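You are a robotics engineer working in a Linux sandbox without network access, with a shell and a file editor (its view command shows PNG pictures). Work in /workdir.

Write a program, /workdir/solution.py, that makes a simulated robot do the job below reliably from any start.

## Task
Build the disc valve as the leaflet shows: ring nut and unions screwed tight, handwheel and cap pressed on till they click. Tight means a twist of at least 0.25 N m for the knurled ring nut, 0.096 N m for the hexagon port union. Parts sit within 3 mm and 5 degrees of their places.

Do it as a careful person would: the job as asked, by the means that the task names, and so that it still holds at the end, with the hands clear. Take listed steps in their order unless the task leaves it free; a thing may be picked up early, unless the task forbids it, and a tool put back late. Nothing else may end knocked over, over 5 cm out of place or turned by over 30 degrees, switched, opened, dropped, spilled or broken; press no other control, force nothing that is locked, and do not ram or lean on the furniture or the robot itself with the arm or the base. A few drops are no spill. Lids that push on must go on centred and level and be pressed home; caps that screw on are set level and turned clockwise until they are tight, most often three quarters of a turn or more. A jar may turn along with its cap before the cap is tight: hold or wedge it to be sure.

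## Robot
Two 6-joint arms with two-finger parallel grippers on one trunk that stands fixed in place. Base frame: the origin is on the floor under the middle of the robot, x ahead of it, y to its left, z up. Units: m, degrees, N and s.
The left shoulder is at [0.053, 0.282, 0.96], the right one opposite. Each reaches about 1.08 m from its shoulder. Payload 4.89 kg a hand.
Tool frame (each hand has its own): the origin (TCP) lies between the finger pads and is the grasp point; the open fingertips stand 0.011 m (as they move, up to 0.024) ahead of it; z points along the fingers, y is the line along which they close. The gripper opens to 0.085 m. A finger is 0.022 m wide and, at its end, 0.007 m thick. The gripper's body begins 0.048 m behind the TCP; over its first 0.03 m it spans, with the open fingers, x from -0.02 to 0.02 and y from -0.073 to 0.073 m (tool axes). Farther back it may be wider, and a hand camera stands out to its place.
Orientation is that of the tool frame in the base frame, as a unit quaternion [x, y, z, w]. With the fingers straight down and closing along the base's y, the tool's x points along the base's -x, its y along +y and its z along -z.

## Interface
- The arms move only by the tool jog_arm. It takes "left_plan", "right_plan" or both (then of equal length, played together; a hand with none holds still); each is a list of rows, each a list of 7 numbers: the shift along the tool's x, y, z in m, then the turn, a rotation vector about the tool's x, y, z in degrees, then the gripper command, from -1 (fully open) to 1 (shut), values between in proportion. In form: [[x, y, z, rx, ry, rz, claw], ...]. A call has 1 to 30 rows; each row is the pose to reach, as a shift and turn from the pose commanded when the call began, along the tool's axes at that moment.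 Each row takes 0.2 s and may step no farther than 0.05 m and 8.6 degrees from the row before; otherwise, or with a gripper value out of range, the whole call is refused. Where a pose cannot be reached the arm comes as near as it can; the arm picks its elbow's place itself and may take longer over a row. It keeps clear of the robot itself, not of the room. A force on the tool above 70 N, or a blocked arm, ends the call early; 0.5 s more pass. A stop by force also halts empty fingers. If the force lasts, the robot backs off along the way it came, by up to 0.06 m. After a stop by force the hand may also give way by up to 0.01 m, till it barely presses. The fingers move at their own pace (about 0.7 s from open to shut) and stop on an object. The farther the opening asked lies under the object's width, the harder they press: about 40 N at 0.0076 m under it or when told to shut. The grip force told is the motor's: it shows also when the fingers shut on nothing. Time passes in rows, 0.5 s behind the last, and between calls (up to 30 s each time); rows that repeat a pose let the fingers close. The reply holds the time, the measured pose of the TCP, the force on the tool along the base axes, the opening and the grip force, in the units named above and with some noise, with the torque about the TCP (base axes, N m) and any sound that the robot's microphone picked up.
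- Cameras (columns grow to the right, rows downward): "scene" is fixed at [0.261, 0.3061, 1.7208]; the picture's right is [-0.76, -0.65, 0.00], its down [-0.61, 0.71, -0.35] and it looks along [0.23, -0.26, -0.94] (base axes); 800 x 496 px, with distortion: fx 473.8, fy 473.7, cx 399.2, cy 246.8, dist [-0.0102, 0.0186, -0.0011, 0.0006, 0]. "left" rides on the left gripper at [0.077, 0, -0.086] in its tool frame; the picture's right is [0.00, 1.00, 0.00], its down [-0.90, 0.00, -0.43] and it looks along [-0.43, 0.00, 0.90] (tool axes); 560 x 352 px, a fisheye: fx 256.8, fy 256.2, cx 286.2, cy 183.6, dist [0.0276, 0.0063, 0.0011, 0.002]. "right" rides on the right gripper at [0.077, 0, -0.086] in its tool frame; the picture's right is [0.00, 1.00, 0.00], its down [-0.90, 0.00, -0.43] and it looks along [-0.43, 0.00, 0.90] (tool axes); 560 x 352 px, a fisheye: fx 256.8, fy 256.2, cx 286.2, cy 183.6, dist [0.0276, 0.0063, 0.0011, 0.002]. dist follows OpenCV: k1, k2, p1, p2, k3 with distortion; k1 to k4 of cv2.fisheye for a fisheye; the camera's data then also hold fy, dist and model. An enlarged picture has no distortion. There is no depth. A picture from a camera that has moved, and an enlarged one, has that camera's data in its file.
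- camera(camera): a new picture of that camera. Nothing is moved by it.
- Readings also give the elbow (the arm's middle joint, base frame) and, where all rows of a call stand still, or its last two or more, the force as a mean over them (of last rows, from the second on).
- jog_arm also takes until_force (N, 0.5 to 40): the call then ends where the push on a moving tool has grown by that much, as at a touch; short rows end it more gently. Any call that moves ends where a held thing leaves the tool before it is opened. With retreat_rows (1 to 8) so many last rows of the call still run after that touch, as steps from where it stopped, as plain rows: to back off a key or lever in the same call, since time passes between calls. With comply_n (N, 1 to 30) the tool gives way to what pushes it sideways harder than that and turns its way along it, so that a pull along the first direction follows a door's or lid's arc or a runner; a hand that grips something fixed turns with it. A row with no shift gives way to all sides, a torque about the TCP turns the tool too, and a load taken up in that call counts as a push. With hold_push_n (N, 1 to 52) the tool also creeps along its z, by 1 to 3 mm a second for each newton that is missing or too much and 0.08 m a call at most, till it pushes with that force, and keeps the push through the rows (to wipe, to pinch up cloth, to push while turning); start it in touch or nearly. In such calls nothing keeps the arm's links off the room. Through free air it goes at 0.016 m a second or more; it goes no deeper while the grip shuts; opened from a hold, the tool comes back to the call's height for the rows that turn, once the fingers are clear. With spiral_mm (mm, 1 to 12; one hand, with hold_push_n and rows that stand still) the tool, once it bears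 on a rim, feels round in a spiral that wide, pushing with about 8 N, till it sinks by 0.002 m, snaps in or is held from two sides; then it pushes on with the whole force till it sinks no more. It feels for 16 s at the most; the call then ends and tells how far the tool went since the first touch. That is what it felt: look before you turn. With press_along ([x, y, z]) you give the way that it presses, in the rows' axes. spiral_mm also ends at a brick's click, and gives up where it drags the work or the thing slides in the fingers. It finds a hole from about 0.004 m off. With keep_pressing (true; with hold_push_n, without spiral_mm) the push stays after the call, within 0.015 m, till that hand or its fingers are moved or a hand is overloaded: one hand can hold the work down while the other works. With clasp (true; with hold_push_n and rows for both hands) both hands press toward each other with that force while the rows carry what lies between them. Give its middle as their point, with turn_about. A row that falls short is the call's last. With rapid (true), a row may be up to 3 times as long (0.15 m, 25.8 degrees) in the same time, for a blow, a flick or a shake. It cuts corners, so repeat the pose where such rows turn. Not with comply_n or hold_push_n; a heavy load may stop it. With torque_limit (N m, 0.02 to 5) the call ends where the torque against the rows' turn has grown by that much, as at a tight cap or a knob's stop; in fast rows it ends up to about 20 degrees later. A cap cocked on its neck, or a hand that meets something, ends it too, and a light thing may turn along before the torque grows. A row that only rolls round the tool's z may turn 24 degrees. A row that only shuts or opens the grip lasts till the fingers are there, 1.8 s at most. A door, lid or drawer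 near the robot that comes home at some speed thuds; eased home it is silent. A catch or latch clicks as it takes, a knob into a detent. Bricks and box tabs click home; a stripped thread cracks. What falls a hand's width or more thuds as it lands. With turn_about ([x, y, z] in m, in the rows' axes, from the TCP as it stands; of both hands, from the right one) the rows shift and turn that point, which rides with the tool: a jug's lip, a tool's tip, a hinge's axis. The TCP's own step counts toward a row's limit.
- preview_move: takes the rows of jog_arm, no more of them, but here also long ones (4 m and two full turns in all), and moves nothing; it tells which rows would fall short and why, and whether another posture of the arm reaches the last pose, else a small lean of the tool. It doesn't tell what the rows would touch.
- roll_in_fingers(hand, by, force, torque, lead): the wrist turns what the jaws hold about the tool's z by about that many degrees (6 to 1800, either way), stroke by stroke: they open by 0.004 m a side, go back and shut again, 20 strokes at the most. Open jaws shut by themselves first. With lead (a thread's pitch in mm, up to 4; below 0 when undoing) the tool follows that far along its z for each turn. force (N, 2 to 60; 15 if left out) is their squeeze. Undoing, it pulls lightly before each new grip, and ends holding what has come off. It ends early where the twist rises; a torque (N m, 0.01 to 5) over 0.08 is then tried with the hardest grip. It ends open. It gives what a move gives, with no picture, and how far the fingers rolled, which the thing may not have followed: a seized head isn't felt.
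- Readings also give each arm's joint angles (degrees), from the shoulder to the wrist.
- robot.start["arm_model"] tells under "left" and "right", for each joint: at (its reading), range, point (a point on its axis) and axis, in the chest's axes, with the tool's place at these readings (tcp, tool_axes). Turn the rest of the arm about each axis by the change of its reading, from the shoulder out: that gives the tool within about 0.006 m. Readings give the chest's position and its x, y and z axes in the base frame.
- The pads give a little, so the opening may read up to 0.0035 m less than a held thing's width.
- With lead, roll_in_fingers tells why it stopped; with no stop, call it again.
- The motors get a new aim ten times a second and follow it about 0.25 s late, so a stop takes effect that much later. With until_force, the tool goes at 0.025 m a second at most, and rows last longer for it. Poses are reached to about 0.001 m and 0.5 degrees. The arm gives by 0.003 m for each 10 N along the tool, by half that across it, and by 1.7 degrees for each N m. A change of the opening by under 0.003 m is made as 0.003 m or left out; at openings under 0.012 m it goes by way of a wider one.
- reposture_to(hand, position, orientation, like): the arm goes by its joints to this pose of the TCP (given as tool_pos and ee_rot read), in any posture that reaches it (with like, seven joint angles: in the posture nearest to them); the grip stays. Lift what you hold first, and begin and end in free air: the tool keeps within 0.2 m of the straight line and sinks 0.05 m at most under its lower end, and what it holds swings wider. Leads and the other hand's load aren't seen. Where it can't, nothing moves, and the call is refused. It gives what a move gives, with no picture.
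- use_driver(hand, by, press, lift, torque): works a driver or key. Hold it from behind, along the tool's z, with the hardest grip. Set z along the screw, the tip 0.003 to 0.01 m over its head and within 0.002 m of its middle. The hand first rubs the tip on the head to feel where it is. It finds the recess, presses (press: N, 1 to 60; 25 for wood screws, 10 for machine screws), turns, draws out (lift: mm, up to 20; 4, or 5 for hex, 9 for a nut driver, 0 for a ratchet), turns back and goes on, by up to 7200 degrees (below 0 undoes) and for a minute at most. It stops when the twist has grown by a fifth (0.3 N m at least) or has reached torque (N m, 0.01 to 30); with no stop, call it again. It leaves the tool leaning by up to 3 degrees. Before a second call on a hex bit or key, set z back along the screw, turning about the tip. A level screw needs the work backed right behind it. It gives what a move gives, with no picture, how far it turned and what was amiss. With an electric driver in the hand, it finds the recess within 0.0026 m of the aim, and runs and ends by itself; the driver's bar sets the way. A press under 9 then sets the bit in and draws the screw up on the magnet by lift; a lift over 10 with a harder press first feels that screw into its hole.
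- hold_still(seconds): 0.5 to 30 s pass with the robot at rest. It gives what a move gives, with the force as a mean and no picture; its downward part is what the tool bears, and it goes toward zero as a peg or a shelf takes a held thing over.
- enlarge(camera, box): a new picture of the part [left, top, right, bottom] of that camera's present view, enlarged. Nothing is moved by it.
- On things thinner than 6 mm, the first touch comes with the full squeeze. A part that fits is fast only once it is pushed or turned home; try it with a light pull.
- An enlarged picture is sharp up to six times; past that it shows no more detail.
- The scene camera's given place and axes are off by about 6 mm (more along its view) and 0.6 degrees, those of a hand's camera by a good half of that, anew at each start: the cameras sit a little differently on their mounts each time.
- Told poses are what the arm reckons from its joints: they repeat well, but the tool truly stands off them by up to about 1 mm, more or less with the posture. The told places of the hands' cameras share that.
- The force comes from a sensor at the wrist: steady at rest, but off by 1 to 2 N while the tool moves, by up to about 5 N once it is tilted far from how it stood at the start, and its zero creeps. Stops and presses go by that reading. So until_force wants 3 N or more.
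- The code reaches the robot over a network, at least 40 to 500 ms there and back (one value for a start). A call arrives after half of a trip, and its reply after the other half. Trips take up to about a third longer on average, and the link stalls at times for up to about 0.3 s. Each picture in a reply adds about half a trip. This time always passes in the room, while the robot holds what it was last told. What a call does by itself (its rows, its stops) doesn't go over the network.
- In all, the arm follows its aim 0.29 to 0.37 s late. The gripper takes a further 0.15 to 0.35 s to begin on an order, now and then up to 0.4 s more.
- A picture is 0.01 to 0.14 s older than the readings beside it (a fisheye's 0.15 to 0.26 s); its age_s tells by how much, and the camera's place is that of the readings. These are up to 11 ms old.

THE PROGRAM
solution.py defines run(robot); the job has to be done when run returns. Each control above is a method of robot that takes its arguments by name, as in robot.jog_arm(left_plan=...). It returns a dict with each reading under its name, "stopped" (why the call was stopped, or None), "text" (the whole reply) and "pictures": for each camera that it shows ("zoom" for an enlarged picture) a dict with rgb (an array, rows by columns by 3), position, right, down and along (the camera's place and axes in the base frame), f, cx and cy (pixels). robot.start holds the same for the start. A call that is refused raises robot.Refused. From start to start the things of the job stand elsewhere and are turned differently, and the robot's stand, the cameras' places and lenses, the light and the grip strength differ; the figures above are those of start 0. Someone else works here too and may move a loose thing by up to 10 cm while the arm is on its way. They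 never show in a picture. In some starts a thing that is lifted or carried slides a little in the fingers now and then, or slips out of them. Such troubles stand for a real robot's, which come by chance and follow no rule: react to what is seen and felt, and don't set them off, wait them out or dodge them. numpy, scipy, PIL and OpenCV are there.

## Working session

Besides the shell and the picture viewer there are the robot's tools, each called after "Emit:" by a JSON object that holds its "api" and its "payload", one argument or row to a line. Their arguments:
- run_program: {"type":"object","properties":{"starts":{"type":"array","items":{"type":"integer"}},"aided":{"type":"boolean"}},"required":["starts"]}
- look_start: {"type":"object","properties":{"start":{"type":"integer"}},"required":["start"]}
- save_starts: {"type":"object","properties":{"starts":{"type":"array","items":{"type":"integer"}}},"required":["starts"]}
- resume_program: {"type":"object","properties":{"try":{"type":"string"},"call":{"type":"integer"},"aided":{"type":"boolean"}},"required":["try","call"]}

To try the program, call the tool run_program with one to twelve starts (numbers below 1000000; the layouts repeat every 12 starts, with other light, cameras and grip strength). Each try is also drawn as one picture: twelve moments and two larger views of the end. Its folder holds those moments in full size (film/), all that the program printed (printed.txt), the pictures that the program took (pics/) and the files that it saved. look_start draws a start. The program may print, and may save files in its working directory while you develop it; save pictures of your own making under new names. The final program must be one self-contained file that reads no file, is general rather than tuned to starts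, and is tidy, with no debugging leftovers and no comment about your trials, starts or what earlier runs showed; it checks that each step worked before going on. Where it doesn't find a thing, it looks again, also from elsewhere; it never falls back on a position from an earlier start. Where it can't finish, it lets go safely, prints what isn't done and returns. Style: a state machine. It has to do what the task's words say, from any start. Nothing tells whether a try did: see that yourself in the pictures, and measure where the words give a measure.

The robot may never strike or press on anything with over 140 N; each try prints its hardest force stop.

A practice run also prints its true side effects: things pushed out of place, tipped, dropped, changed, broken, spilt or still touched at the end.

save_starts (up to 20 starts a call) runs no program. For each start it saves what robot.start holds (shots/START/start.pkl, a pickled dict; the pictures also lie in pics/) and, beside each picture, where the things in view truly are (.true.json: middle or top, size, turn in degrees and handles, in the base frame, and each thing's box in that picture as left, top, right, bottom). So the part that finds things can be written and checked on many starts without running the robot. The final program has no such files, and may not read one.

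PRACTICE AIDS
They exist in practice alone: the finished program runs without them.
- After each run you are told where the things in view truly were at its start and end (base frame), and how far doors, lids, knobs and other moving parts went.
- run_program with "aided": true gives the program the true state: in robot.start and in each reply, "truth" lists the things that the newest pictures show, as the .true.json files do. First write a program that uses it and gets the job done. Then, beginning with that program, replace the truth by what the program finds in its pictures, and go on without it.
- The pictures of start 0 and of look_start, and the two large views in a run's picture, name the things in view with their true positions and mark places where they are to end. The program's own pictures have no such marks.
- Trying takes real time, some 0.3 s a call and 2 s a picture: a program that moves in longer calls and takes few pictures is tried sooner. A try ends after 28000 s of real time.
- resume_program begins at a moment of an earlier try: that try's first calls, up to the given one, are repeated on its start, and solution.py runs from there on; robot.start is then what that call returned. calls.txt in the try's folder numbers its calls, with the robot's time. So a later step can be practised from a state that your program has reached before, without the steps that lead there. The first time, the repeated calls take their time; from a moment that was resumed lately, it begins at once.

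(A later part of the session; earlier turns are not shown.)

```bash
            done, remedy = self.secured and above < 2, self.screw if above < 7 else None
        elif kind in (HANDWHEEL, CAP):
            done, remedy = above < 1.5 and (self.secured or self.visits["press"] > 1), self.press
        else:
            done, remedy = above < 1.5 and angle(self.part.pose.z, UP) < 4, self.press if kind.press else None
        if done:
            self.todo.pop(0)
            self.visits.clear()
            self.part = None
            return self.choose
        if remedy and self.visits["check"] % 4:
            return remedy
        bench.move(self.part, bench.loose, bench.body.pose @ self.part.pose)
        return self.inspect

    def screw(self):
        """Runs the part down its thread, stroke by stroke, until it stalls on its seat."""
        hand, kind = self.hand, self.kind
        width, tips = kind.hold[0] * MM, kind.hold[1] * MM + tip_reach(kind.hold[0] * MM)
        opening, idle_strokes = width + (5.5 if kind is UNION else 10) * MM, 0
        yaw, stroke = self.planner.sweep(self.site(kind.home) + tips * UP, opening)
        grasp = lambda: Pose(tool_axes(yaw), self.site(self.height) + tips * UP)
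        hand.grip(opening)
        self.go(grasp().shifted(12 * MM * UP))
        while idle_strokes < 3:
            before = self.height
            require(hand.glide(grasp().shifted(8 * MM * UP), 5 * MM) and not hand.feel_towards(grasp(), 8),
                    f"the fingers met something above the {kind.name}")
            hand.grip(0)
            require(abs(hand.opening - width) < 4 * MM, f"the fingers did not shut on the {kind.name}")
            last = (before - kind.home) / kind.pitch * 360 < stroke + 120
            stalled = not hand.play(hand.rolls(stroke, 7 if last else 15), hold_push_n=4, torque_limit=0.09)
            hand.grip(opening)
            hand.rise(13 * MM)
            hand.play(hand.rolls(-((yaw - hand.yaw + 20) % 360 - 20), 22) + hand.rolls(-((yaw - hand.yaw + 20) % 360 - 20), 22)[-1:] * 2)
            if not (self.look_at_body() and self.look_at_part(before - 2, before)):
                return self.check
            sank = before - self.height > 0.3 * kind.pitch * stroke / 360
            if self.height < kind.home + 1 and (stalled or not sank):
                return self.tighten
            idle_strokes += not sank
        return self.check

    def tighten(self):
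        """Gives the seated part its full twist, measured at the wrist."""
        hand, bench = self.hand, self.bench
        if self.kind is NUT:
            self.touch_top(37 * MM)
            hand.bear_down(45)
            self.secured = self.twist_until(0.42, 0.34, 3, hold_push_n=45)
        else:
            corner = heading((bench.body.pose @ self.part.pose).R[:, 0])
            yaws = sorted(corner + np.arange(0, 360, 60),
                          key=lambda yaw: abs(wrap(yaw - 10 - heading(bench.body.pose.R[:, 0]), 180)))
            tool = self.planner.upright(self.site(26) + tip_reach(17 * MM) * UP, yaws, 24 * MM, self.part)
            hand.grip(24 * MM)
            self.go(tool.shifted(24 * MM * UP))
            hand.tare()
            require(not hand.feel_towards(tool, 8), "the fingers met something above the hexagon")
            hand.grip(0)
            require(abs(hand.opening - 17.5 * MM) < 3 * MM, "the fingers did not shut on the hexagon")
            self.secured = self.twist_until(0.14, 0.115, 2)
            hand.grip(24 * MM)
        hand.back_off()
        return self.check

    def press(self):
        """Pushes the part home with the fingertips, harder at each try."""
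        hand, (opening, force) = self.hand, self.kind.press
        clicks = hand.clicks
        self.touch_top(opening * MM)
        hand.bear_down(min(force * (0.8 + 0.2 * self.visits["press"]), 45))
        hand.back_off()
        self.secured = self.secured or hand.clicks > clicks
        return self.check

    def recover(self):
        """Gets the hand clear after trouble, and finds out what has become of the part."""
        hand, bench = self.hand, self.bench
        if not self.calibrated:
            return self.find_body
        hand.rest()
        if hand.load and not self.holds():
            over_site = bench.body.pose and norm((hand.pose @ hand.held.p - self.site())[:2]) < 6 * MM
            if over_site:
                self.leave_on_valve(self.kind.let_go)
            else:
                hand.let_go(hand.opening + 6 * MM)
                bench.move(self.part, bench.loose)
        elif not hand.load and hand.claw == 1:
            hand.grip(hand.opening + 6 * MM)
        hand.back_off()
        hand.rise(30 * MM)
        return self.survey

    def finish(self):
        self.hand.glide(self.hand.pose.at_height(self.bench.top + 0.25))
        print("The valve is built.")

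    def give_up(self):
        """Lets go of the part on the bench, clears the hand and tells what is left to do."""
        print("Not done:", ", ".join(kind.name for kind, _ in self.todo))
        hand = self.hand
        if hand and hand.load:
            tool = self.rest @ hand.held.inv
            self.go(tool.shifted(25 * MM * UP))
            hand.feel_towards(tool.shifted(-5 * MM * UP), 4)
        if hand:
            hand.let_go(hand.opening + 8 * MM)
            hand.glide(hand.pose.at_height(max(hand.pose.p[2], self.bench.top + 0.25)))


def run(robot):
    Job(robot).run()
EOF
python3 - <<'EOF'
def sub(path,a,b):
    s=open(path).read(); assert s.count(a)==1,(path,a,s.count(a)); open(path,'w').write(s.replace(a,b))
sub('/workdir/src/g_bench.py','''class Thing:''','''def seek_body(view, ground):
    """The pose and score of the valve body in a view straight down on a bench of about that height."""
    poses, fits = stances(BODY.shape, [0], np.arange(-0.08, 0.081, 0.02)), [(None, 0.0)]
    for spot in blue_spots(view, ground + BODY.shape.height):
        spot = spot - BODY.shape.height * UP
        coarse = view.coarse(spot, 3 * MM)
        found = scan(BODY.shape, poses, [coarse], [coarse.edge_maps], spot, 30 * MM, 3 * MM)
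        fits.append(best_fit(BODY.shape, [pose for _, pose in found[:4]], [view], [4, 2.5, 1.5, 1],
                             [10, 10, 15, 0.02, 0.02, 3]))
    return max(fits, key=lambda fit: fit[1])


class Thing:''')
sub('/workdir/src/i_job.py','self.site(kind.home) - hand.held.p[2] * -UP','self.site(kind.home) + hand.held.p[2] * UP')
sub('/workdir/src/i_job.py','''            hand.play(hand.rolls(-((yaw - hand.yaw + 20) % 360 - 20), 22) + hand.rolls(-((yaw - hand.yaw + 20) % 360 - 20), 22)[-1:] * 2)
''','''            back = hand.rolls(20 - (yaw - hand.yaw + 20) % 360, 22)
            require(hand.play(back + back[-1:] * 2), "the hand was stopped in turning")
''')
EOF
cat > dev/hook.py <<'EOF'


# ================= DEV HOOKS =================
import pickle,time,os,resource,sys
np.set_printoptions(precision=1,suppress=True,linewidth=200)
_KINDS={k.name:k for k in FIXTURES+SMALL_THINGS}; _SHAPES={id(k.shape):k.name for k in _KINDS.values()}
_G=dict(calls=0,clock=0,n=0,truth={},job=None,t0=time.time()); _LOG=open('log.txt','w',buffering=1)
_TN={'seat':'white valve seat','spindle':'slotted valve spindle','bearing':'bronze thrust bearing','bonnet':'brass valve bonnet','ring nut':'knurled ring nut','handwheel':'red valve handwheel','cap':'white handwheel cap','port union':'hexagon port union','valve body':'blue valve body'}
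def _log(*a): print('%6.1f'%_G['clock'],*a,file=_LOG)
class _Spy:
    def __init__(s,r): s.r=r; s.start=r.start; s.Refused=r.Refused
    def __getattr__(s,n):
        f=getattr(s.r,n)
        def g(**k):
            r=f(**k); _G['calls']+=1; _G['clock']=r.get('clock',_G['clock'])
            for t in r.get('truth',[]): _G['truth'].setdefault(t['name'],{})[_G['calls']]=[u for u in r['truth'] if u['name']==t['name']]
            ex=[l for l in r.get('text','').split('\n') if l.startswith('heard')]
            if r.get('stopped') or ex: _log('   !',n,(r.get('stopped') or '')[:110],*ex)
            return r
        return g
class _P(pickle.Pickler):
    def persistent_id(s,o):
        if isinstance(o,Kind): return ('k',o.name)
        if id(o) in _SHAPES: return ('s',_SHAPES[id(o)])
        if isinstance(o,_Spy): return ('r',)
        if isinstance(o,type) and o.__name__ in _CL: return ('c',o.__name__)
_CL=('Pose','Job','Hand','Linkage','Bench','Thing','Planner','Grasp','Balls','Gripper','Slab')
def _enc(o,memo):
    if isinstance(o,Kind): return ('@k',o.name)
    if id(o) in _SHAPES: return ('@s',_SHAPES[id(o)])
    if isinstance(o,_Spy): return ('@r',)
    if type(o).__name__ in _CL:
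        if id(o) not in memo: memo[id(o)]=None; memo[id(o)]=(type(o).__name__,{k:_enc(v,memo) for k,v in vars(o).items() if k!='lens'})
        return ('@o',id(o))
    if type(o) in (list,tuple): return type(o)(_enc(v,memo) for v in o)
    return o
def _dec(o,memo,made,spy):
    if type(o) is tuple and o and isinstance(o[0],str) and o[0][:1]=='@':
        if o[0]=='@k': return _KINDS[o[1]]
        if o[0]=='@s': return _KINDS[o[1]].shape
        if o[0]=='@r': return spy
        if o[1] not in made:
            c,d=memo[o[1]]; x=made[o[1]]=object.__new__(globals()[c]); vars(x).update({k:_dec(v,memo,made,spy) for k,v in d.items()})
        return made[o[1]]
    if type(o) in (list,tuple): return type(o)(_dec(v,memo,made,spy) for v in o)
    return o
def _err(kind,mid):
    T=_G['truth'].get(_TN.get(kind.name),{}).get(_G['calls'])
    if not T: return ''
    t=min(T,key=lambda t:norm(mid-t['centre'])); return ' true d%s tilt %s'%((mid-t['centre'])*1000,t['tilt'])
def _draw(views,shape,pose,others,tag):
    ims=[]
    for v in views:
        im=np.ascontiguousarray(v.rgb[...,::-1]).clip(0,255).astype(np.uint8); pts,n=v.visible_edges(shape,pose,others)
        if len(pts):
            _,w=v.match(pts,n,1.5)
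            for p,k in zip(v.project(pts),w): cv2.circle(im,tuple(np.round(p*16).astype(int)),12,(0,255,0) if k>0.3 else (255,0,255),-1,cv2.LINE_AA,4)
        ims.append(im)
    im=np.hstack(ims); cv2.putText(im,tag,(5,22),0,.6,(0,255,255),2); _G['n']+=1; cv2.imwrite('f%03d.jpg'%_G['n'],im,[1,80]); return 'f%03d'%_G['n']
_last=[None]; _bf=best_fit; _rf=refine
def best_fit(shape,guesses,views,blurs,slack,others=()):
    r=_bf(shape,guesses,views,blurs,slack,others); _last[0]=(views,shape,r[0],others,r[1]); return r
def refine(shape,pose,views,blurs,slack,others=()):
    r=_rf(shape,pose,views,blurs,slack,others); _last[0]=(views,shape,r[0],others,r[1])
    if sys._getframe(1).f_code.co_name in('pick','calibrate'):
        _log('   ',sys._getframe(1).f_code.co_name,'%.2f'%r[1],(r[0].p-pose.p)*1000,_draw(views,shape,r[0],others,'%.2f'%r[1]))
    return r
def _wrap(c,n,after):
    f=getattr(c,n)
    def g(s,*a,**k):
        pre=getattr(getattr(s,'hand',None),'held',None),getattr(getattr(s,'body',None),'pose',None)
        r=f(s,*a,**k); after(s,r,pre,*a); return r
    g.__name__=n; setattr(c,n,g)
def _pic(tag): v,sh,p,o,sc=_last[0]; return '%.2f '%sc+_draw(v,sh,p,o,tag+' %.2f'%sc)
_wrap(Bench,'follow_body',lambda s,r,pre,*a:_log('    body',r,_pic('body'),(_last[0][2].p-pre[1].p)*1000,'%.1f'%heading(_last[0][2].R[:,0]),_err(BODY,s.body.pose.p+.019*UP)))
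def _fp(s,r,pre,part,*a):
    P=s.body.pose.inv@_last[0][2]; _log('    part',r,_pic(part.kind.name),P.p*1000,'tilt %.1f spin %.0f'%(angle(P.z,UP),heading(P.R[:,0])),_err(part.kind,_last[0][2]@part.shape.middle))
_wrap(Bench,'follow_part',_fp)
_wrap(Bench,'close_fit',lambda s,r,pre,t,views,*a:_log('    close %.2f'%r[1],_draw(views,t.shape,r[0],s.solids(t),'close %.2f'%r[1]),'moved',(r[0]@t.shape.middle-t.middle)*1000,'tilt %.0f foot %.1f'%(angle(r[0].z,UP),((r[0]@t.shape.skin)[:,2].min()-s.top)*1000),_err(t.kind,r[0]@t.shape.middle)))
def _ih(s,r,pre):
    h=s.hand; m=h.load.middle; _log('    held',r,_pic('held'),(h.held@m-pre[0]@m)*1000,'%.1f deg w %.1f'%(angle(h.held.z,pre[0].z),h.opening*1000),_err(s.kind,h.pose@h.held@m))
_wrap(Job,'look_in_hand',_ih)
def _ts(s,r,pre,views,c,reach,kinds,*a):
    if kinds is FIXTURES and len(views)>1: return
    _log('    stock',', '.join('%s %s'%(t.kind.name[-6:],'%.0f'%(t.score*100) if t.pose else 'LOST') for t in s.loose))
    im=np.ascontiguousarray(views[0].rgb[...,::-1]).clip(0,255).astype(np.uint8)
    for t in s.loose:
        if t.pose:
            for p in views[0].project(views[0].visible_edges(t.shape,t.pose,())[0]): cv2.circle(im,tuple(np.round(p*16).astype(int)),10,(0,255,0),-1,cv2.LINE_AA,4)
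    _G['n']+=1; cv2.imwrite('f%03d.jpg'%_G['n'],im,[1,80]); _log('    f%03d'%_G['n'])
_wrap(Bench,'take_stock',_ts)
def _pl(s,r,pre,t,site): g=r[0]; _log('    plan w%.0f+%.0f lean %.0f'%(g.width*1e3,(g.opening-g.width)*1e3,angle(g.tool.z,-UP)),'fit' if r[1] is None else 'rest tilt %.0f'%angle(r[1].z,UP))
_wrap(Planner,'plan',_pl)
_wrap(Hand,'feel_towards',lambda s,r,pre,goal,f:_log('    feel',r,(s.pose.p-goal.p)*1000,'F',s.force))
_pl0=Hand.play
def _play(s,poses,**o):
    y=s.yaw; r=_pl0(s,poses,**o); who=sys._getframe(1).f_code.co_name
    if 'hold_push_n' in o or who=='twist_until': _log('    %s'%who,r,'yaw %.1f>%.1f z %.1f F'%(y,s.yaw,(s.pose.p[2]-.74)*1000),s.force,'T %.3f w %.1f'%(s.twist,s.opening*1000))
    elif not r and 'until_force' not in o: _log('    short',who,sys._getframe(2).f_code.co_name,np.array(poses[-1].gap(s.pose))*[1000,1])
    return r
Hand.play=_play
_sm=solve_mount
def solve_mount(*a):
    r=_sm(*a); _log('    mount',r[0].p*1000,r[1].p*1000,'rms %.2f'%r[2]); return r
def _state(n):
    f=getattr(Job,n)
    def g(s):
        if n not in('choose',):
            _log('==',n,s.todo[0][0].name if s.todo else '','call',_G['calls'],'real %.0f'%(time.time()-_G['t0']),'rss %d'%(resource.getrusage(0).ru_maxrss/1024))
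            if s.calibrated:
                memo={}; root=_enc(s,memo); os.makedirs('st',exist_ok=True); pickle.dump((n,root,memo,_G['n']),open('st_%04d.pkl'%_G['calls'],'wb'))
        try: return f(s)
        except Trouble as e: _log('TROUBLE',e); raise
    g.__name__=n; setattr(Job,n,g)
for _n in 'find_body calibrate survey choose inspect pick set_down place check screw tighten press recover finish give_up'.split(): _state(_n)
def run(robot):
    spy=_Spy(robot)
    if robot.start.get('clock',1)>0 and RESUME:
        n,root,memo,_G['n']=pickle.load(open('/workdir/runs/%s/st_%04d.pkl'%RESUME,'rb')); _G['calls']=RESUME[1]
        job=_dec(root,memo,{},spy); D=spy.r.camera(camera=job.hand.side)['pictures'][job.hand.side]; _G['calls']+=1
        for h in job.hands: h.lens=D
        job.visits[n]-=1; job.run(getattr(job,n))
    else: job=Job(spy); job.run(job.find_body)
    print('clock',_G['clock'],'calls',_G['calls'],'real %.0f'%(time.time()-_G['t0']),'rss %d'%(resource.getrusage(0).ru_maxrss/1024))
RESUME=None
EOF
python3 - <<'EOF'
def sub(path,a,b):
    s=open(path).read(); assert s.count(a)==1,(path,a,s.count(a)); open(path,'w').write(s.replace(a,b))
sub('/workdir/src/i_job.py','''    def run(self):
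        state = self.find_body
''','''    def run(self, state):
''')
sub('/workdir/src/i_job.py','''    Job(robot).run()
''','''    job = Job(robot)
    job.run(job.find_body)
''')
EOF
cat > dev/mk.sh <<'EOF'
#!/bin/sh
# mk.sh            -> dev build with hooks ; mk.sh final ; mk.sh RUN CALL -> resume build
cd /workdir
if [ "$1" = final ]; then cat src/*.py > solution.py; else cat src/*.py dev/hook.py > solution.py; fi
if [ -n "$2" ]; then echo "RESUME=('$1',$2)" >> solution.py; fi
python3 -m py_compile solution.py && wc -l solution.py
EOF
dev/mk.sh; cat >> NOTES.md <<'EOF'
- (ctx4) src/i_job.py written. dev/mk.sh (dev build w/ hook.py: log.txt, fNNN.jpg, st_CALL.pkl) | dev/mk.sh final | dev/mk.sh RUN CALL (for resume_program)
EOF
dev/two.sh dev/v2.py 5 7 | cut -c1-400; head -5 runs/019_start0/calls.txt
```

```text
2055 solution.py
5 ground 0.742 [18] | [3] | [(0.64, 4, -1)] 0.5s | [('leaflet', 0.74, 6), ('body', 0.64, 4), ('case', 0.86, 6), ('big', 0.66, 5), ('small', 0.65, 5)] 9.2s
7 ground 0.707 [5, 498] | [3, 298, 270] | [(0.66, 2, -3), (0.32, 285, -46), (0.38, 255, 9)] 1.4s | [('leaflet', 0.69, 8), ('body', 0.66, 4), ('case', 0.79, 5), ('big', 0.67, 4), ('small', 0.51, 4)] 9.1s
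1 2.4 s jog_arm
2 5.0 s jog_arm
3 5.2 s enlarge
4 7.2 s jog_arm
5 7.5 s enlarge
```

Emit:
{"api": "run_program", "payload": {
  "starts": [0,1],
  "aided": true
}}

```text
start 0: the program ran to its end; ended at 1438 s after 647 calls; force stops 0; side effects: none; picture: runs/022_start0/film.png
truly, at the start (base frame, m): blue valve body middle [0.514, 0.05, 0.759], turned -134.0 degrees; white valve seat middle [0.604, 0.021, 0.761], turned 126.0 degrees; slotted valve spindle middle [0.566, -0.141, 0.781], turned -24.0 degrees; bronze thrust bearing middle [0.423, 0.047, 0.763], turned -79.0 degrees; brass valve bonnet middle [0.614, -0.093, 0.771], turned 148.0 degrees; knurled ring nut middle [0.363, 0.124, 0.747], turned 145.0 degrees; hexagon port union middle [0.431, 0.141, 0.749], turned 135.0 degrees; hexagon port union middle [0.314, 0.056, 0.748], turned 37.0 degrees; red valve handwheel middle [0.484, -0.091, 0.765], turned 135.0 degrees; white handwheel cap middle [0.474, 0.213, 0.748], turned 29.0 degrees; steel plug gauge middle [0.547, 0.229, 0.78], turned 169.0 degrees; steel ring gauge middle [0.619, 0.308, 0.751], turned -121.0 degrees; wooden gauge case middle [0.704, 0.136, 0.753], turned -135.0 degrees; disc valve leaflet middle [0.778, -0.127, 0.873], turned -135.0 degrees; black kit board middle [0.587, -0.066, 0.748], turned -135.0 degrees; black kit board middle [0.434, 0.088, 0.748], turned -135.0 degrees
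truly, at the end (base frame, m): blue valve body middle [0.513, 0.05, 0.759], turned -140.0 degrees; white valve seat middle [0.513, 0.05, 0.761], turned 156.0 degrees; slotted valve spindle middle [0.513, 0.05, 0.791], turned 1.0 degrees; bronze thrust bearing middle [0.513, 0.05, 0.777], turned -77.0 degrees; brass valve bonnet middle [0.513, 0.05, 0.787], turned 148.0 degrees; knurled ring nut middle [0.513, 0.05, 0.78], turned 117.0 degrees; hexagon port union middle [0.555, 0.084, 0.771], turned 35.0 degrees; hexagon port union middle [0.472, 0.015, 0.771], turned -150.0 degrees; red valve handwheel middle [0.513, 0.05, 0.822], turned 175.0 degrees; white handwheel cap middle [0.513, 0.05, 0.833], turned 50.0 degrees; black kit board middle [0.434, 0.088, 0.748], turned -135.0 degrees; black kit board middle [0.587, -0.066, 0.748], turned -135.0 degrees; steel plug gauge middle [0.547, 0.229, 0.78], turned 169.0 degrees; wooden gauge case middle [0.704, 0.136, 0.753], turned -135.0 degrees; disc valve leaflet middle [0.778, -0.127, 0.873], turned -135.0 degrees; steel ring gauge middle [0.619, 0.308, 0.751], turned -121.0 degrees
place: the bearing does not go in
inspect: the port union is not where it was
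inspect: the port union is not where it was
inspect: the port union is not where it was
inspect: the port union is not where it was
pick: the fingers met something above the port union
inspect: the cap is not where it was
place: the cap does not go in
The valve is built.
clock 1437.6 calls 647 real 2473 rss 493

start 1: the program ran to its end; ended at 1496 s after 678 calls; force stops 0; side effects: none; picture: runs/022_start1/film.png
truly, at the start (base frame, m): blue valve body middle [0.492, 0.002, 0.759], turned -134.0 degrees; white valve seat middle [0.662, -0.045, 0.761], turned -25.0 degrees; slotted valve spindle middle [0.566, -0.141, 0.781], turned -24.0 degrees; bronze thrust bearing middle [0.56, -0.044, 0.763], turned -129.0 degrees; brass valve bonnet middle [0.554, 0.11, 0.757], turned -101.0 degrees; knurled ring nut middle [0.609, 0.005, 0.763], turned 64.0 degrees; hexagon port union middle [0.367, 0.005, 0.748], turned -103.0 degrees; hexagon port union middle [0.593, 0.077, 0.748], turned 162.0 degrees; red valve handwheel middle [0.489, -0.092, 0.765], turned -138.0 degrees; white handwheel cap middle [0.348, 0.111, 0.748], turned 160.0 degrees; steel plug gauge middle [0.547, 0.229, 0.78], turned 169.0 degrees; steel ring gauge middle [0.619, 0.309, 0.751], turned -121.0 degrees; wooden gauge case middle [0.704, 0.136, 0.753], turned -135.0 degrees; disc valve leaflet middle [0.778, -0.127, 0.873], turned -135.0 degrees; black kit board middle [0.441, 0.09, 0.748], turned -138.0 degrees; black kit board middle [0.587, -0.066, 0.748], turned -135.0 degrees
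truly, at the end (base frame, m): blue valve body middle [0.541, -0.042, 0.775], turned 40.0 degrees; white valve seat middle [0.541, -0.042, 0.777], turned 92.0 degrees; slotted valve spindle middle [0.541, -0.042, 0.807], turned 150.0 degrees; bronze thrust bearing middle [0.541, -0.042, 0.793], turned 47.0 degrees; brass valve bonnet middle [0.541, -0.042, 0.803], turned 140.0 degrees; knurled ring nut middle [0.541, -0.042, 0.796], turned 28.0 degrees; hexagon port union middle [0.582, -0.007, 0.787], turned 18.0 degrees; hexagon port union middle [0.5, -0.077, 0.787], turned 34.0 degrees; red valve handwheel middle [0.541, -0.042, 0.838], turned 55.0 degrees; white handwheel cap middle [0.5, 0.028, 0.748], turned 156.0 degrees; black kit board middle [0.441, 0.09, 0.748], turned -138.0 degrees; black kit board middle [0.587, -0.066, 0.748], turned -135.0 degrees; steel plug gauge middle [0.547, 0.229, 0.78], turned 169.0 degrees; wooden gauge case middle [0.704, 0.136, 0.753], turned -135.0 degrees; disc valve leaflet middle [0.778, -0.127, 0.873], turned -135.0 degrees; steel ring gauge middle [0.619, 0.309, 0.751], turned -121.0 degrees
check: the hand was stopped on its way
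place: the cap does not stay lined up
Not done: cap
clock 1496.2 calls 678 real 2666 rss 497
```

```bash
cd /workdir; cut -c1-170 runs/022_start0/log.txt | head -230
```

```text
   0.0 == find_body seat call 0 real 0 rss 119
  10.5     stock eaflet 70, e body 63, e case 83,  board 63,  board 60, dwheel LOST, bonnet LOST,  gauge LOST, ng nut LOST, seat LOST, pindle LOST, earing LOST,  gauge LO
  10.5     f001
  10.5 == calibrate seat call 7 real 21 rss 280
  21.9     calibrate 0.64 [ 0.9 -1.3  1.9] f002
  24.1     calibrate 0.77 [ 0.  -0.4  0.3] f003
  27.0     calibrate 0.75 [ 2.3 -2.9  2.2] f004
  31.4     calibrate 0.61 [-4.6 -6.1  0.7] f005
  38.5     calibrate 0.69 [ 4.6 -8.8  1.6] f006
  38.5     mount [ 74.5  -3.7 -82.3] [514.5  50.  739.5] rms 0.27
  38.5 == survey seat call 17 real 55 rss 280
  47.4     stock eaflet 54, e body 61, e case 63,  board 56,  board 45, dwheel 41, bonnet LOST,  gauge LOST, ng nut 54, seat LOST, pindle 51, earing LOST,  gauge LOST, ca
  47.4     f007
  47.4 == survey seat call 27 real 107 rss 392
  87.5     stock eaflet 41, e body 42, e case 50,  board 52,  board 46, dwheel 47, bonnet LOST,  gauge LOST, ng nut LOST, seat LOST, pindle 50, earing LOST,  gauge 40, ca
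  87.5     f008
  87.5 == survey seat call 37 real 204 rss 449
 125.1     stock eaflet 49, e body 58, e case 76,  board 71,  board 44, dwheel 56, bonnet 67,  gauge LOST, ng nut 71, seat 64, pindle 56, earing 67,  gauge LOST, cap 53, 
 125.1     f009
 125.1 == inspect seat call 47 real 263 rss 460
 149.7     close 0.69 f010 moved [ 0.4  1.9 -1.8] tilt 0 foot 16.7  true d[ 0.  -0.   0.2] tilt 0
 149.7     plan w36+14 lean 0 fit
 149.7 == pick seat call 51 real 287 rss 460
 153.7     pick 0.78 [-0.1  0.2 -0.1] f011
 157.5     feel False [ 0.1 -0.2 -0.9] F [-0.9 -0.1  0. ]
 159.6 == place seat call 56 real 301 rss 460
 162.7     held True 0.66 f012 [-0.6 -0.1  0.5] 0.3 deg w 36.0  true d[ 0.  -0.  -0.2] tilt 0
 162.7     body True 0.66 f013 [ 0.3  2.5 -0.1] 45.9  true d[ 0.5  0.  -0.5] tilt 0
 166.8     feel False [ 0.2 -0.2  0.2] F [-0.5 -0.6  1.8]
 169.4 == check seat call 63 real 319 rss 460
 170.9     body True 0.70 f014 [ 0.1 -0.1 -0.2] 45.9  true d[ 0.6 -0.1 -0.5] tilt 0
 170.9     part True 0.74 f015 [-0.4 -0.  16.2] tilt 0.5 spin -2  true d[ 0.3 -0.4 -0.3] tilt 0
 170.9 == inspect spindle call 66 real 325 rss 460
 176.8     close 0.57 f016 moved [ 0.3  1.1 -1.9] tilt 0 foot 8.7  true d[ 0.  -0.8  0.2] tilt 0
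 176.8     plan w12+14 lean 0 fit
 176.8 == pick spindle call 70 real 333 rss 460
 180.5     pick 0.57 [0.1 0.2 0. ] f017
 184.3     feel False [ 0.1  0.  -0.6] F [-0.2 -1.3  0.7]
 185.8 == place spindle call 75 real 344 rss 460
 189.8     held True 0.50 f018 [-1.2 -0.2  1. ] 0.4 deg w 12.0  true d[-0.2  0.5 -0.6] tilt 0
 189.8     body True 0.66 f019 [ 0.1  0.1 -0.2] 45.9  true d[ 0.6  0.  -0.5] tilt 0
 196.5    ! jog_arm stopped in row 9 (left hand): the force on the tool changed by as much as was asked; the commanded pose now li
 196.5     feel True [ 0.  -0.3  1.7] F [-0.6 -0.1  0.6]
 199.2 == check spindle call 82 real 369 rss 460
 201.9     body True 0.74 f020 [ 0.3 -0.7 -0.1] 45.9  true d[-0.  -0.6 -0.5] tilt 0
 201.9     part True 0.75 f021 [-0.4 -0.2 18. ] tilt 0.3 spin -1  true d[-0.2  0.1 -0.5] tilt 0
 201.9 == inspect bearing call 85 real 377 rss 460
 207.4     close 0.67 f022 moved [ 0.   2.4 -1.5] tilt 0 foot 16.1  true d[-0.4 -0.1 -0.4] tilt 0
 207.4     plan w17+14 lean 0 fit
 207.4 == pick bearing call 89 real 384 rss 460
 211.0     pick 0.67 [-0.1  0.4 -0. ] f023
 214.9     feel False [-0.4  0.2  0.4] F [-0.8  0.4  0.8]
 216.5 == place bearing call 94 real 395 rss 460
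 220.2     held True 0.58 f024 [-0.8 -0.   0.2] 0.3 deg w 16.8  true d[-0.7  0.5 -0.5] tilt 0
 220.2     body True 0.69 f025 [-0.2  0.3 -0.1] 45.9  true d[-0.2 -0.4 -0.5] tilt 0
 225.3    ! jog_arm stopped in row 9 (left hand): the force on the tool changed by as much as was asked; the commanded pose now li
 225.3     feel True [ 0.3 -0.4 34.6] F [-1.1 -0.5 -0.3]
 226.9 == place bearing call 100 real 414 rss 460
 228.4     held True 0.61 f026 [-0.2  0.   0.1] 2.6 deg w 16.8  true d[-0.5  0.5 -1.3] tilt 3
 228.4     body True 0.71 f027 [-0.  -0.  -0.2] 45.9  true d[-0.3 -0.4 -0.5] tilt 0
 235.5     feel False [ 0.2  0.2 -0.3] F [-1.1 -0.7  0. ]
 238.2 == check bearing call 107 real 437 rss 460
 240.7     body True 0.72 f028 [ 0.3 -0.1 -0.1] 45.9  true d[ 0.   0.5 -0.5] tilt 0
 240.7     part True 0.80 f029 [ 0.1 -0.2 29.7] tilt 0.2 spin -1  true d[ 0.2  0.5 -0.9] tilt 0
 240.7 == inspect bonnet call 110 real 444 rss 460
 246.5     close 0.65 f030 moved [ 0.4  1.9 -1.4] tilt 0 foot 17.0  true d[-0.  -0.3 -0. ] tilt 0
 246.5     plan w24+14 lean 0 fit
 246.5 == pick bonnet call 114 real 451 rss 460
 250.2     pick 0.74 [-0.4  0.  -0.3] f031
 253.8     feel False [-0.   0.2  0.3] F [-1.  -0.5  0.6]
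 255.2 == place bonnet call 119 real 461 rss 460
 259.5     held True 0.69 f032 [-0.5 -0.3  0.6] 0.2 deg w 24.0  true d[-0.1  0.8 -0.4] tilt 0
 259.5     body True 0.66 f033 [-0.  -0.2 -0.1] 45.9  true d[-0.   0.3 -0.5] tilt 0
 267.1    ! jog_arm stopped in row 19 (left hand): the force on the tool changed by as much as was asked; the commanded pose now l
 267.1     feel True [-0.1  0.2  2.1] F [-0.8 -1.   0.1]
 269.6 == check bonnet call 126 real 486 rss 460
 272.1     body True 0.71 f034 [-0.  -0.  -0.1] 45.9  true d[-0.   0.3 -0.5] tilt 0
 272.1     part True 0.82 f035 [-0.1 -0.2 32.6] tilt 0.4 spin -0  true d[-0.   0.3 -0.4] tilt 0
 272.1 == inspect ring nut call 129 real 493 rss 460
 278.1     close 0.73 f036 moved [-0.7  3.5 -2.2] tilt 0 foot -0.1  true d[-0.1 -0.2 -0.6] tilt 0
 278.1     plan w54+14 lean 0 fit
 278.1 == pick ring nut call 133 real 500 rss 461
 281.9     pick 0.80 [-0.3 -0.   0.1] f037
 285.7     feel False [ 0.4 -0.4  0.2] F [-0.8  0.   0.1]
 288.0 == place ring nut call 138 real 514 rss 461
 292.5     held True 0.66 f038 [-0.1 -0.3 -0.1] 0.4 deg w 54.0  true d[ 0.2 -0.2 -0.2] tilt 0
 292.5     body True 0.60 f039 [ 0.1 -0.  -0. ] 45.9  true d[ 0.   0.3 -0.5] tilt 0
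 299.6     feel False [ 0.2 -0.3  2.1] F [-2.3  0.8  4.7]
 310.3     place True yaw -236.0>-172.1 z 59.2 F [-0.5 -0.7  2.6] T 0.050 w 54.0
 313.2 == check ring nut call 147 real 572 rss 461
 324.1     body True 0.68 f040 [-0.  -0.6 -0.2] 45.8  true d[ 0.  -0.3 -0.5] tilt 0
 324.1     part True 0.81 f041 [-0.  -0.1 36.5] tilt 0.5 spin 1  true d[ 0.1 -0.3  0. ] tilt 0
 324.1 == screw ring nut call 151 real 586 rss 461
 331.9     feel False [-0.3 -0.2  0.6] F [-0.4 -0.8  0.4]
 341.3     screw True yaw -236.1>-176.1 z 59.0 F [-0.2  1.   3.1] T 0.060 w 54.0
 348.0     body True 0.69 f042 [ 0.1  0.2 -0.1] 45.5  true d[ 0.1 -0.1 -0.5] tilt 0
 348.0     part True 0.67 f043 [ 0.  -0.1 35.1] tilt 0.5 spin 2  true d[ 0.2 -0.1 -0.3] tilt 0
 351.9     feel False [-0.1  0.2  0.4] F [-1.  -0.6  0.2]
 360.0     screw True yaw -235.9>-176.0 z 57.0 F [-0.5 -1.3  3.3] T 0.050 w 53.6
 366.9     body True 0.67 f044 [-0.8 -0.1 -0.2] 44.5  true d[ 0.3 -0.2 -0.5] tilt 0
 366.9     part True 0.60 f045 [ 0.  -0.1 33.8] tilt 0.4 spin -4  true d[ 0.4 -0.2 -0.7] tilt 0
 370.6     feel False [-0.1 -0.4  0.6] F [-0.2  0.1  0.1]
 381.5    ! jog_arm stopped in row 30 (left hand): the torque grew by the amount asked; the commanded pose is now the measured one
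 381.5     screw False yaw -235.9>-70.3 z 55.7 F [-2.9  0.4  5.7] T -0.130 w 53.6
 387.3     body True 0.68 f046 [-0.6 -0.3 -0. ] 42.7  true d[-0.3  0.5 -0.5] tilt 0
 387.3     part True 0.63 f047 [ 0.  -0.1 33.2] tilt 0.4 spin -2  true d[-0.2  0.5 -0.2] tilt 0
 387.3 == tighten ring nut call 180 real 753 rss 461
 396.0    ! jog_arm stopped in row 4 (left hand): the force on the tool changed by as much as was asked; the commanded pose now li
 396.0     feel True [ 0.3 -0.4  4.1] F [-1.3 -0.5  0.4]
 398.3     bear_down True yaw -227.2>-227.2 z 70.2 F [-5.3  3.1 19.9] T -0.040 w 34.4
 400.5     bear_down True yaw -227.2>-227.2 z 70.1 F [-8.3  4.8 43.6] T -0.010 w 35.2
 402.8     bear_down True yaw -227.2>-227.2 z 70.1 F [-4.   1.3 44.7] T -0.070 w 35.2
 404.4     twist_until True yaw -227.2>-229.9 z 70.1 F [-4.2 -0.1 45.5] T 0.270 w 35.2
 406.1     twist_until True yaw -229.9>-232.8 z 70.1 F [-2.7  0.3 43.8] T 0.460 w 35.2
 407.7     twist_until True yaw -232.8>-235.3 z 70.0 F [-3.5  0.6 45.5] T 0.580 w 35.2
 409.1    ! jog_arm stopped in row 3 (left hand): the held thing left the tool; the commanded pose is now the measured one
 409.1     short glide rise [20.8  1.2]
 409.1 == check ring nut call 191 real 808 rss 462
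 411.8     body True 0.70 f048 [-0.  -0.4 -0.2] 42.8  true d[-0.3  0.1 -0.5] tilt 0
 411.8     part True 0.82 f049 [-0.1 -0.1 33.1] tilt 0.5 spin -2  true d[-0.3 -0.  -0.3] tilt 0
 411.8 == inspect port union call 194 real 815 rss 462
 418.5     close 0.46 f050 moved [-1.1  2.5 -2.7] tilt 90 foot -0.1  true d[ 0.5 -0.6  0.4] tilt 90
 418.5     plan w20+14 lean 50 rest tilt 0
 418.5 == pick port union call 198 real 825 rss 462
 427.8     pick 0.50 [-0.2  0.6 -0.1] f051
 431.4     feel False [ 0.4 -0.3  0.3] F [ 0.9 -0.8 -1.1]
 433.0 == set_down port union call 203 real 841 rss 462
 437.9     held True 0.61 f052 [-0.2 -0.2  0.8] 0.2 deg w 19.6  true d[ 0.3 -0.  -0.6] tilt 0
 441.8    ! jog_arm stopped in row 5 (left hand): the force on the tool changed by as much as was asked; the commanded pose now li
 441.8     feel True [-0.1 -0.4  2.6] F [-1.7 -0.7  0. ]
 445.1 == inspect port union call 209 real 863 rss 462
 450.3     close 0.62 f053 moved [-0.2  0.8 -0. ] tilt 0 foot 16.6  true d[-0.5  0.5  0.5] tilt 0
 450.3     plan w13+14 lean 0 fit
 450.3 == pick port union call 213 real 872 rss 462
 453.9     pick 0.68 [-0.1 -0.1 -0. ] f054
 457.5     feel False [ 0.3 -0.4 -0.1] F [-0.4 -0.3  0.2]
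 459.1 == place port union call 218 real 882 rss 462
 465.5     held True 0.55 f055 [-0.6 -0.2  0.7] 0.2 deg w 12.4  true d[ 0.   0.6 -0.2] tilt 0
 465.5     body True 0.66 f056 [-0.   0.3 -0.3] 42.7  true d[-0.3  0.4 -0.5] tilt 0
 470.2    ! jog_arm stopped in row 3 (left hand): the force on the tool changed by as much as was asked; the commanded pose now li
 470.2     feel True [ 0.1 -0.3  1.7] F [-1.1  0.2  1. ]
 480.7     place True yaw -241.7>-177.9 z 64.6 F [-1.2 -0.5  3.3] T 0.010 w 12.4
 483.4 == check port union call 227 real 933 rss 462
 494.4     body True 0.69 f057 [ 0.1 -0.7 -0.3] 42.8  true d[-0.2 -0.3 -0.5] tilt 0
 494.4     part True 0.77 f058 [-54.    0.2  21.2] tilt 0.1 spin 50  true d[ 0.1  0.1 -0.9] tilt 0
 494.4 == screw port union call 231 real 948 rss 462
 502.1     feel False [-0.4 -0.4 -0.1] F [-0.7  0.   0.4]
 509.6     screw True yaw -242.1>-181.9 z 62.9 F [1.3 1.5 2.9] T 0.010 w 12.4
 516.8     body True 0.61 f059 [-0.3 -0.4 -0.3] 43.2  true d[-0.5  0.3 -0.5] tilt 0
 516.8     part True 0.63 f060 [-53.7   0.1  20.1] tilt 0.1 spin 50  true d[ 0.3  0.6 -0.9] tilt 0
 521.6     feel False [ 0.3  0.8 -0.4] F [-1.1 -0.4  0.2]
 527.9     screw True yaw -241.8>-182.2 z 61.7 F [-2.1 -1.2  2.3] T 0.010 w 12.4
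 535.1     body True 0.66 f061 [-0.   0.1 -0.2] 42.8  true d[-0.5  0.4 -0.5] tilt 0
 535.1     part True 0.63 f062 [-54.   -0.   19.3] tilt 0.3 spin 50  true d[-0.1 -0.3 -0.7] tilt 0
 539.6     feel False [0.4 0.3 0.4] F [-0.1 -0.7 -0.2]
 546.6     screw True yaw -241.8>-181.8 z 61.5 F [-2.2 -0.8  5.6] T 0.010 w 12.4
 554.2     body True 0.60 f063 [ 0.3  0.2 -0.3] 42.8  true d[-0.2  0.6 -0.5] tilt 0
 554.2     part True 0.64 f064 [-53.8   0.   17.9] tilt 0.3 spin -9  true d[ 0.3  0.1 -1.2] tilt 0
 558.9     feel False [-0.5 -0.  -0.1] F [ 0.3 -0.2  0.1]
 568.9    ! jog_arm stopped in row 5 (left hand): the torque grew by the amount asked; the commanded pose is now the measured one
 568.9     screw False yaw -241.8>-112.2 z 59.8 F [-0.6 -0.6  0.4] T -0.110 w 12.4
 575.1     body True 0.68 f065 [-0.1  0.  -0.3] 42.7  true d[-0.2  0.6 -0.5] tilt 0
 575.1     part True 0.60 f066 [-54.  -0.  17.] tilt 0.3 spin 62  true d[ 0.1  0.  -1. ] tilt 0
 575.1 == tighten port union call 269 real 1108 rss 463
 592.1     feel False [-0.1  0.2  0.9] F [-0.7  0.   0.6]
 595.2     twist_until True yaw -135.5>-137.5 z 50.7 F [-1.2 -0.3 -0. ] T 0.090 w 16.8
 596.9     twist_until True yaw -137.5>-139.5 z 50.6 F [-0.3 -0.4 -0.1] T 0.100 w 16.8
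 598.6     twist_until True yaw -139.5>-141.5 z 50.6 F [-0.2  0.1 -0. ] T 0.120 w 16.8
 600.2     twist_until True yaw -141.5>-143.5 z 50.6 F [-0.1 -0.7  0.4] T 0.120 w 16.8
 601.9     twist_until True yaw -143.5>-145.3 z 50.6 F [-0.6 -0.4  0.3] T 0.130 w 16.8
 603.6     twist_until True yaw -145.3>-147.6 z 50.6 F [-0.4 -0.6 -0.3] T 0.140 w 16.8
 606.2 == check port union call 283 real 1152 rss 463
 616.6     body True 0.73 f067 [-0.  -0.2 -0.2] 42.7  true d[-0.3  0.4 -0.5] tilt 0
 616.6     part True 0.75 f068 [-54.1   0.1  17.1] tilt 0.3 spin 50  true d[-0.1 -0.2 -0.9] tilt 0
 616.6 == inspect port union call 287 real 1166 rss 463
 624.8     close 0.24 f069 moved [17.2 13.7 -2.6] tilt 22 foot 0.2  true d[250.5 100.5   5.3] tilt 90
 624.8 TROUBLE the port union is not where it was
 624.8 == recover port union call 291 real 1177 rss 464
 632.7 == survey port union call 294 real 1184 rss 464
 644.6     stock eaflet 54, e body 56, e case 63,  board 66,  board 45, dwheel LOST,  gauge LOST,  gauge 34, cap LOST,  union LOST
 644.6     f070
 644.6 == survey port union call 304 real 1230 rss 465
 679.9     stock eaflet 38, e body LOST, e case 49,  board 52,  board 49, dwheel LOST,  gauge LOST,  gauge LOST, cap 46,  union 24
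 679.9     f071
 679.9 == survey port union call 314 real 1326 rss 477
 717.6     stock eaflet 51, e body 61, e case 75,  board 73,  board 45, dwheel 66,  gauge LOST,  gauge LOST, cap 46,  union 28
 717.6     f072
 717.6 == inspect port union call 324 real 1378 rss 490
 735.2     close 0.17 f073 moved [-14.7   9.4   3. ] tilt 50 foot 0.0  true d[296.9  94.9   3.5] tilt 90
 735.2 TROUBLE the port union is not where it was
 735.2 == recover port union call 328 real 1397 rss 490
 741.9 == survey port union call 331 real 1403 rss 490
 755.5     stock eaflet 62, e body 48, e case 46,  board 61,  board LOST, dwheel LOST,  gauge 41,  gauge 38, cap 42,  union 30
 755.5     f074
 755.5 == inspect port union call 342 real 1475 rss 490
 792.3     close 0.20 f075 moved [-1.  -4.1 -3.7] tilt 147 foot 0.9  true d[ 41.1 -16.6   5.7] tilt 90
 792.3 TROUBLE the port union is not where it was
 792.3 == recover port union call 346 real 1508 rss 490
 799.7 == survey port union call 349 real 1514 rss 490
 820.0     stock eaflet 53, e body 52, e case 61,  board 61,  board 53, dwheel LOST,  gauge LOST,  gauge 37, cap LOST,  union 23
 820.0     f076
 820.0 == inspect port union call 361 real 1569 rss 490
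 866.1     close 0.13 f077 moved [-22.2  14.9  10.8] tilt 90 foot 16.2  true d[-249.4 -226.6   -6.3] tilt 0
 866.1 TROUBLE the port union is not where it was
 866.1 == recover port union call 367 real 1600 rss 490
 871.7     short glide rise [10.9  0. ]
 872.7     short glide rise [30.  0.]
 872.7 == survey port union call 370 real 1604 rss 490
 881.5     stock eaflet 49, e body 68, e case 75,  board 71,  board 42, dwheel 61,  gauge LOST,  gauge 36, cap 56,  union 45
 881.5     f078
 881.5 == inspect port union call 380 real 1629 rss 490
 899.2     close 0.49 f079 moved [-2.8  1.2  0.5] tilt 90 foot 0.2  true d[-0.4  0.2  0.3] tilt 90
 899.2     plan w27+14 lean 0 rest tilt 90
 899.2 == pick port union call 384 real 1646 rss 490
 913.7     pick 0.54 [ 0.   0.2 -0.2] f080
 916.8    ! jog_arm stopped in row 10 (left hand): the force on the tool changed by as much as was asked; the commanded pose now l
 916.8     feel True [ 0.1  0.2 11.8] F [-0.6 -0.5  0.5]
 916.8 TROUBLE the fingers met something above the port union
 916.8 == recover port union call 389 real 1660 rss 490
 920.9 == survey port union call 392 real 1663 rss 490
 932.9     stock eaflet 53, e body 53, e case 62,  board 63,  board 42, dwheel LOST,  gauge LOST,  gauge LOST, cap LOST,  union 38
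 932.9     f081
 932.9 == inspect port union call 402 real 1696 rss 490
 955.3     close 0.48 f082 moved [-1.7  0.6 -9.6] tilt 90 foot -0.3  true d[-0.5  0.1 -0.2] tilt 90
 955.3     plan w27+14 lean 0 rest tilt 90
 955.3 == pick port union call 406 real 1715 rss 490
 962.8     pick 0.55 [ 0.2 -0.1 -0.1] f083
 966.6     feel False [-0. -0.  0.] F [-0.8 -0.8 -0.3]
 968.2 == set_down port union call 410 real 1726 rss 490
 972.7     held True 0.65 f084 [-0.9 -0.1  0.8] 0.4 deg w 26.8  true d[-0.4 -1.1 -1.5] tilt 91
```

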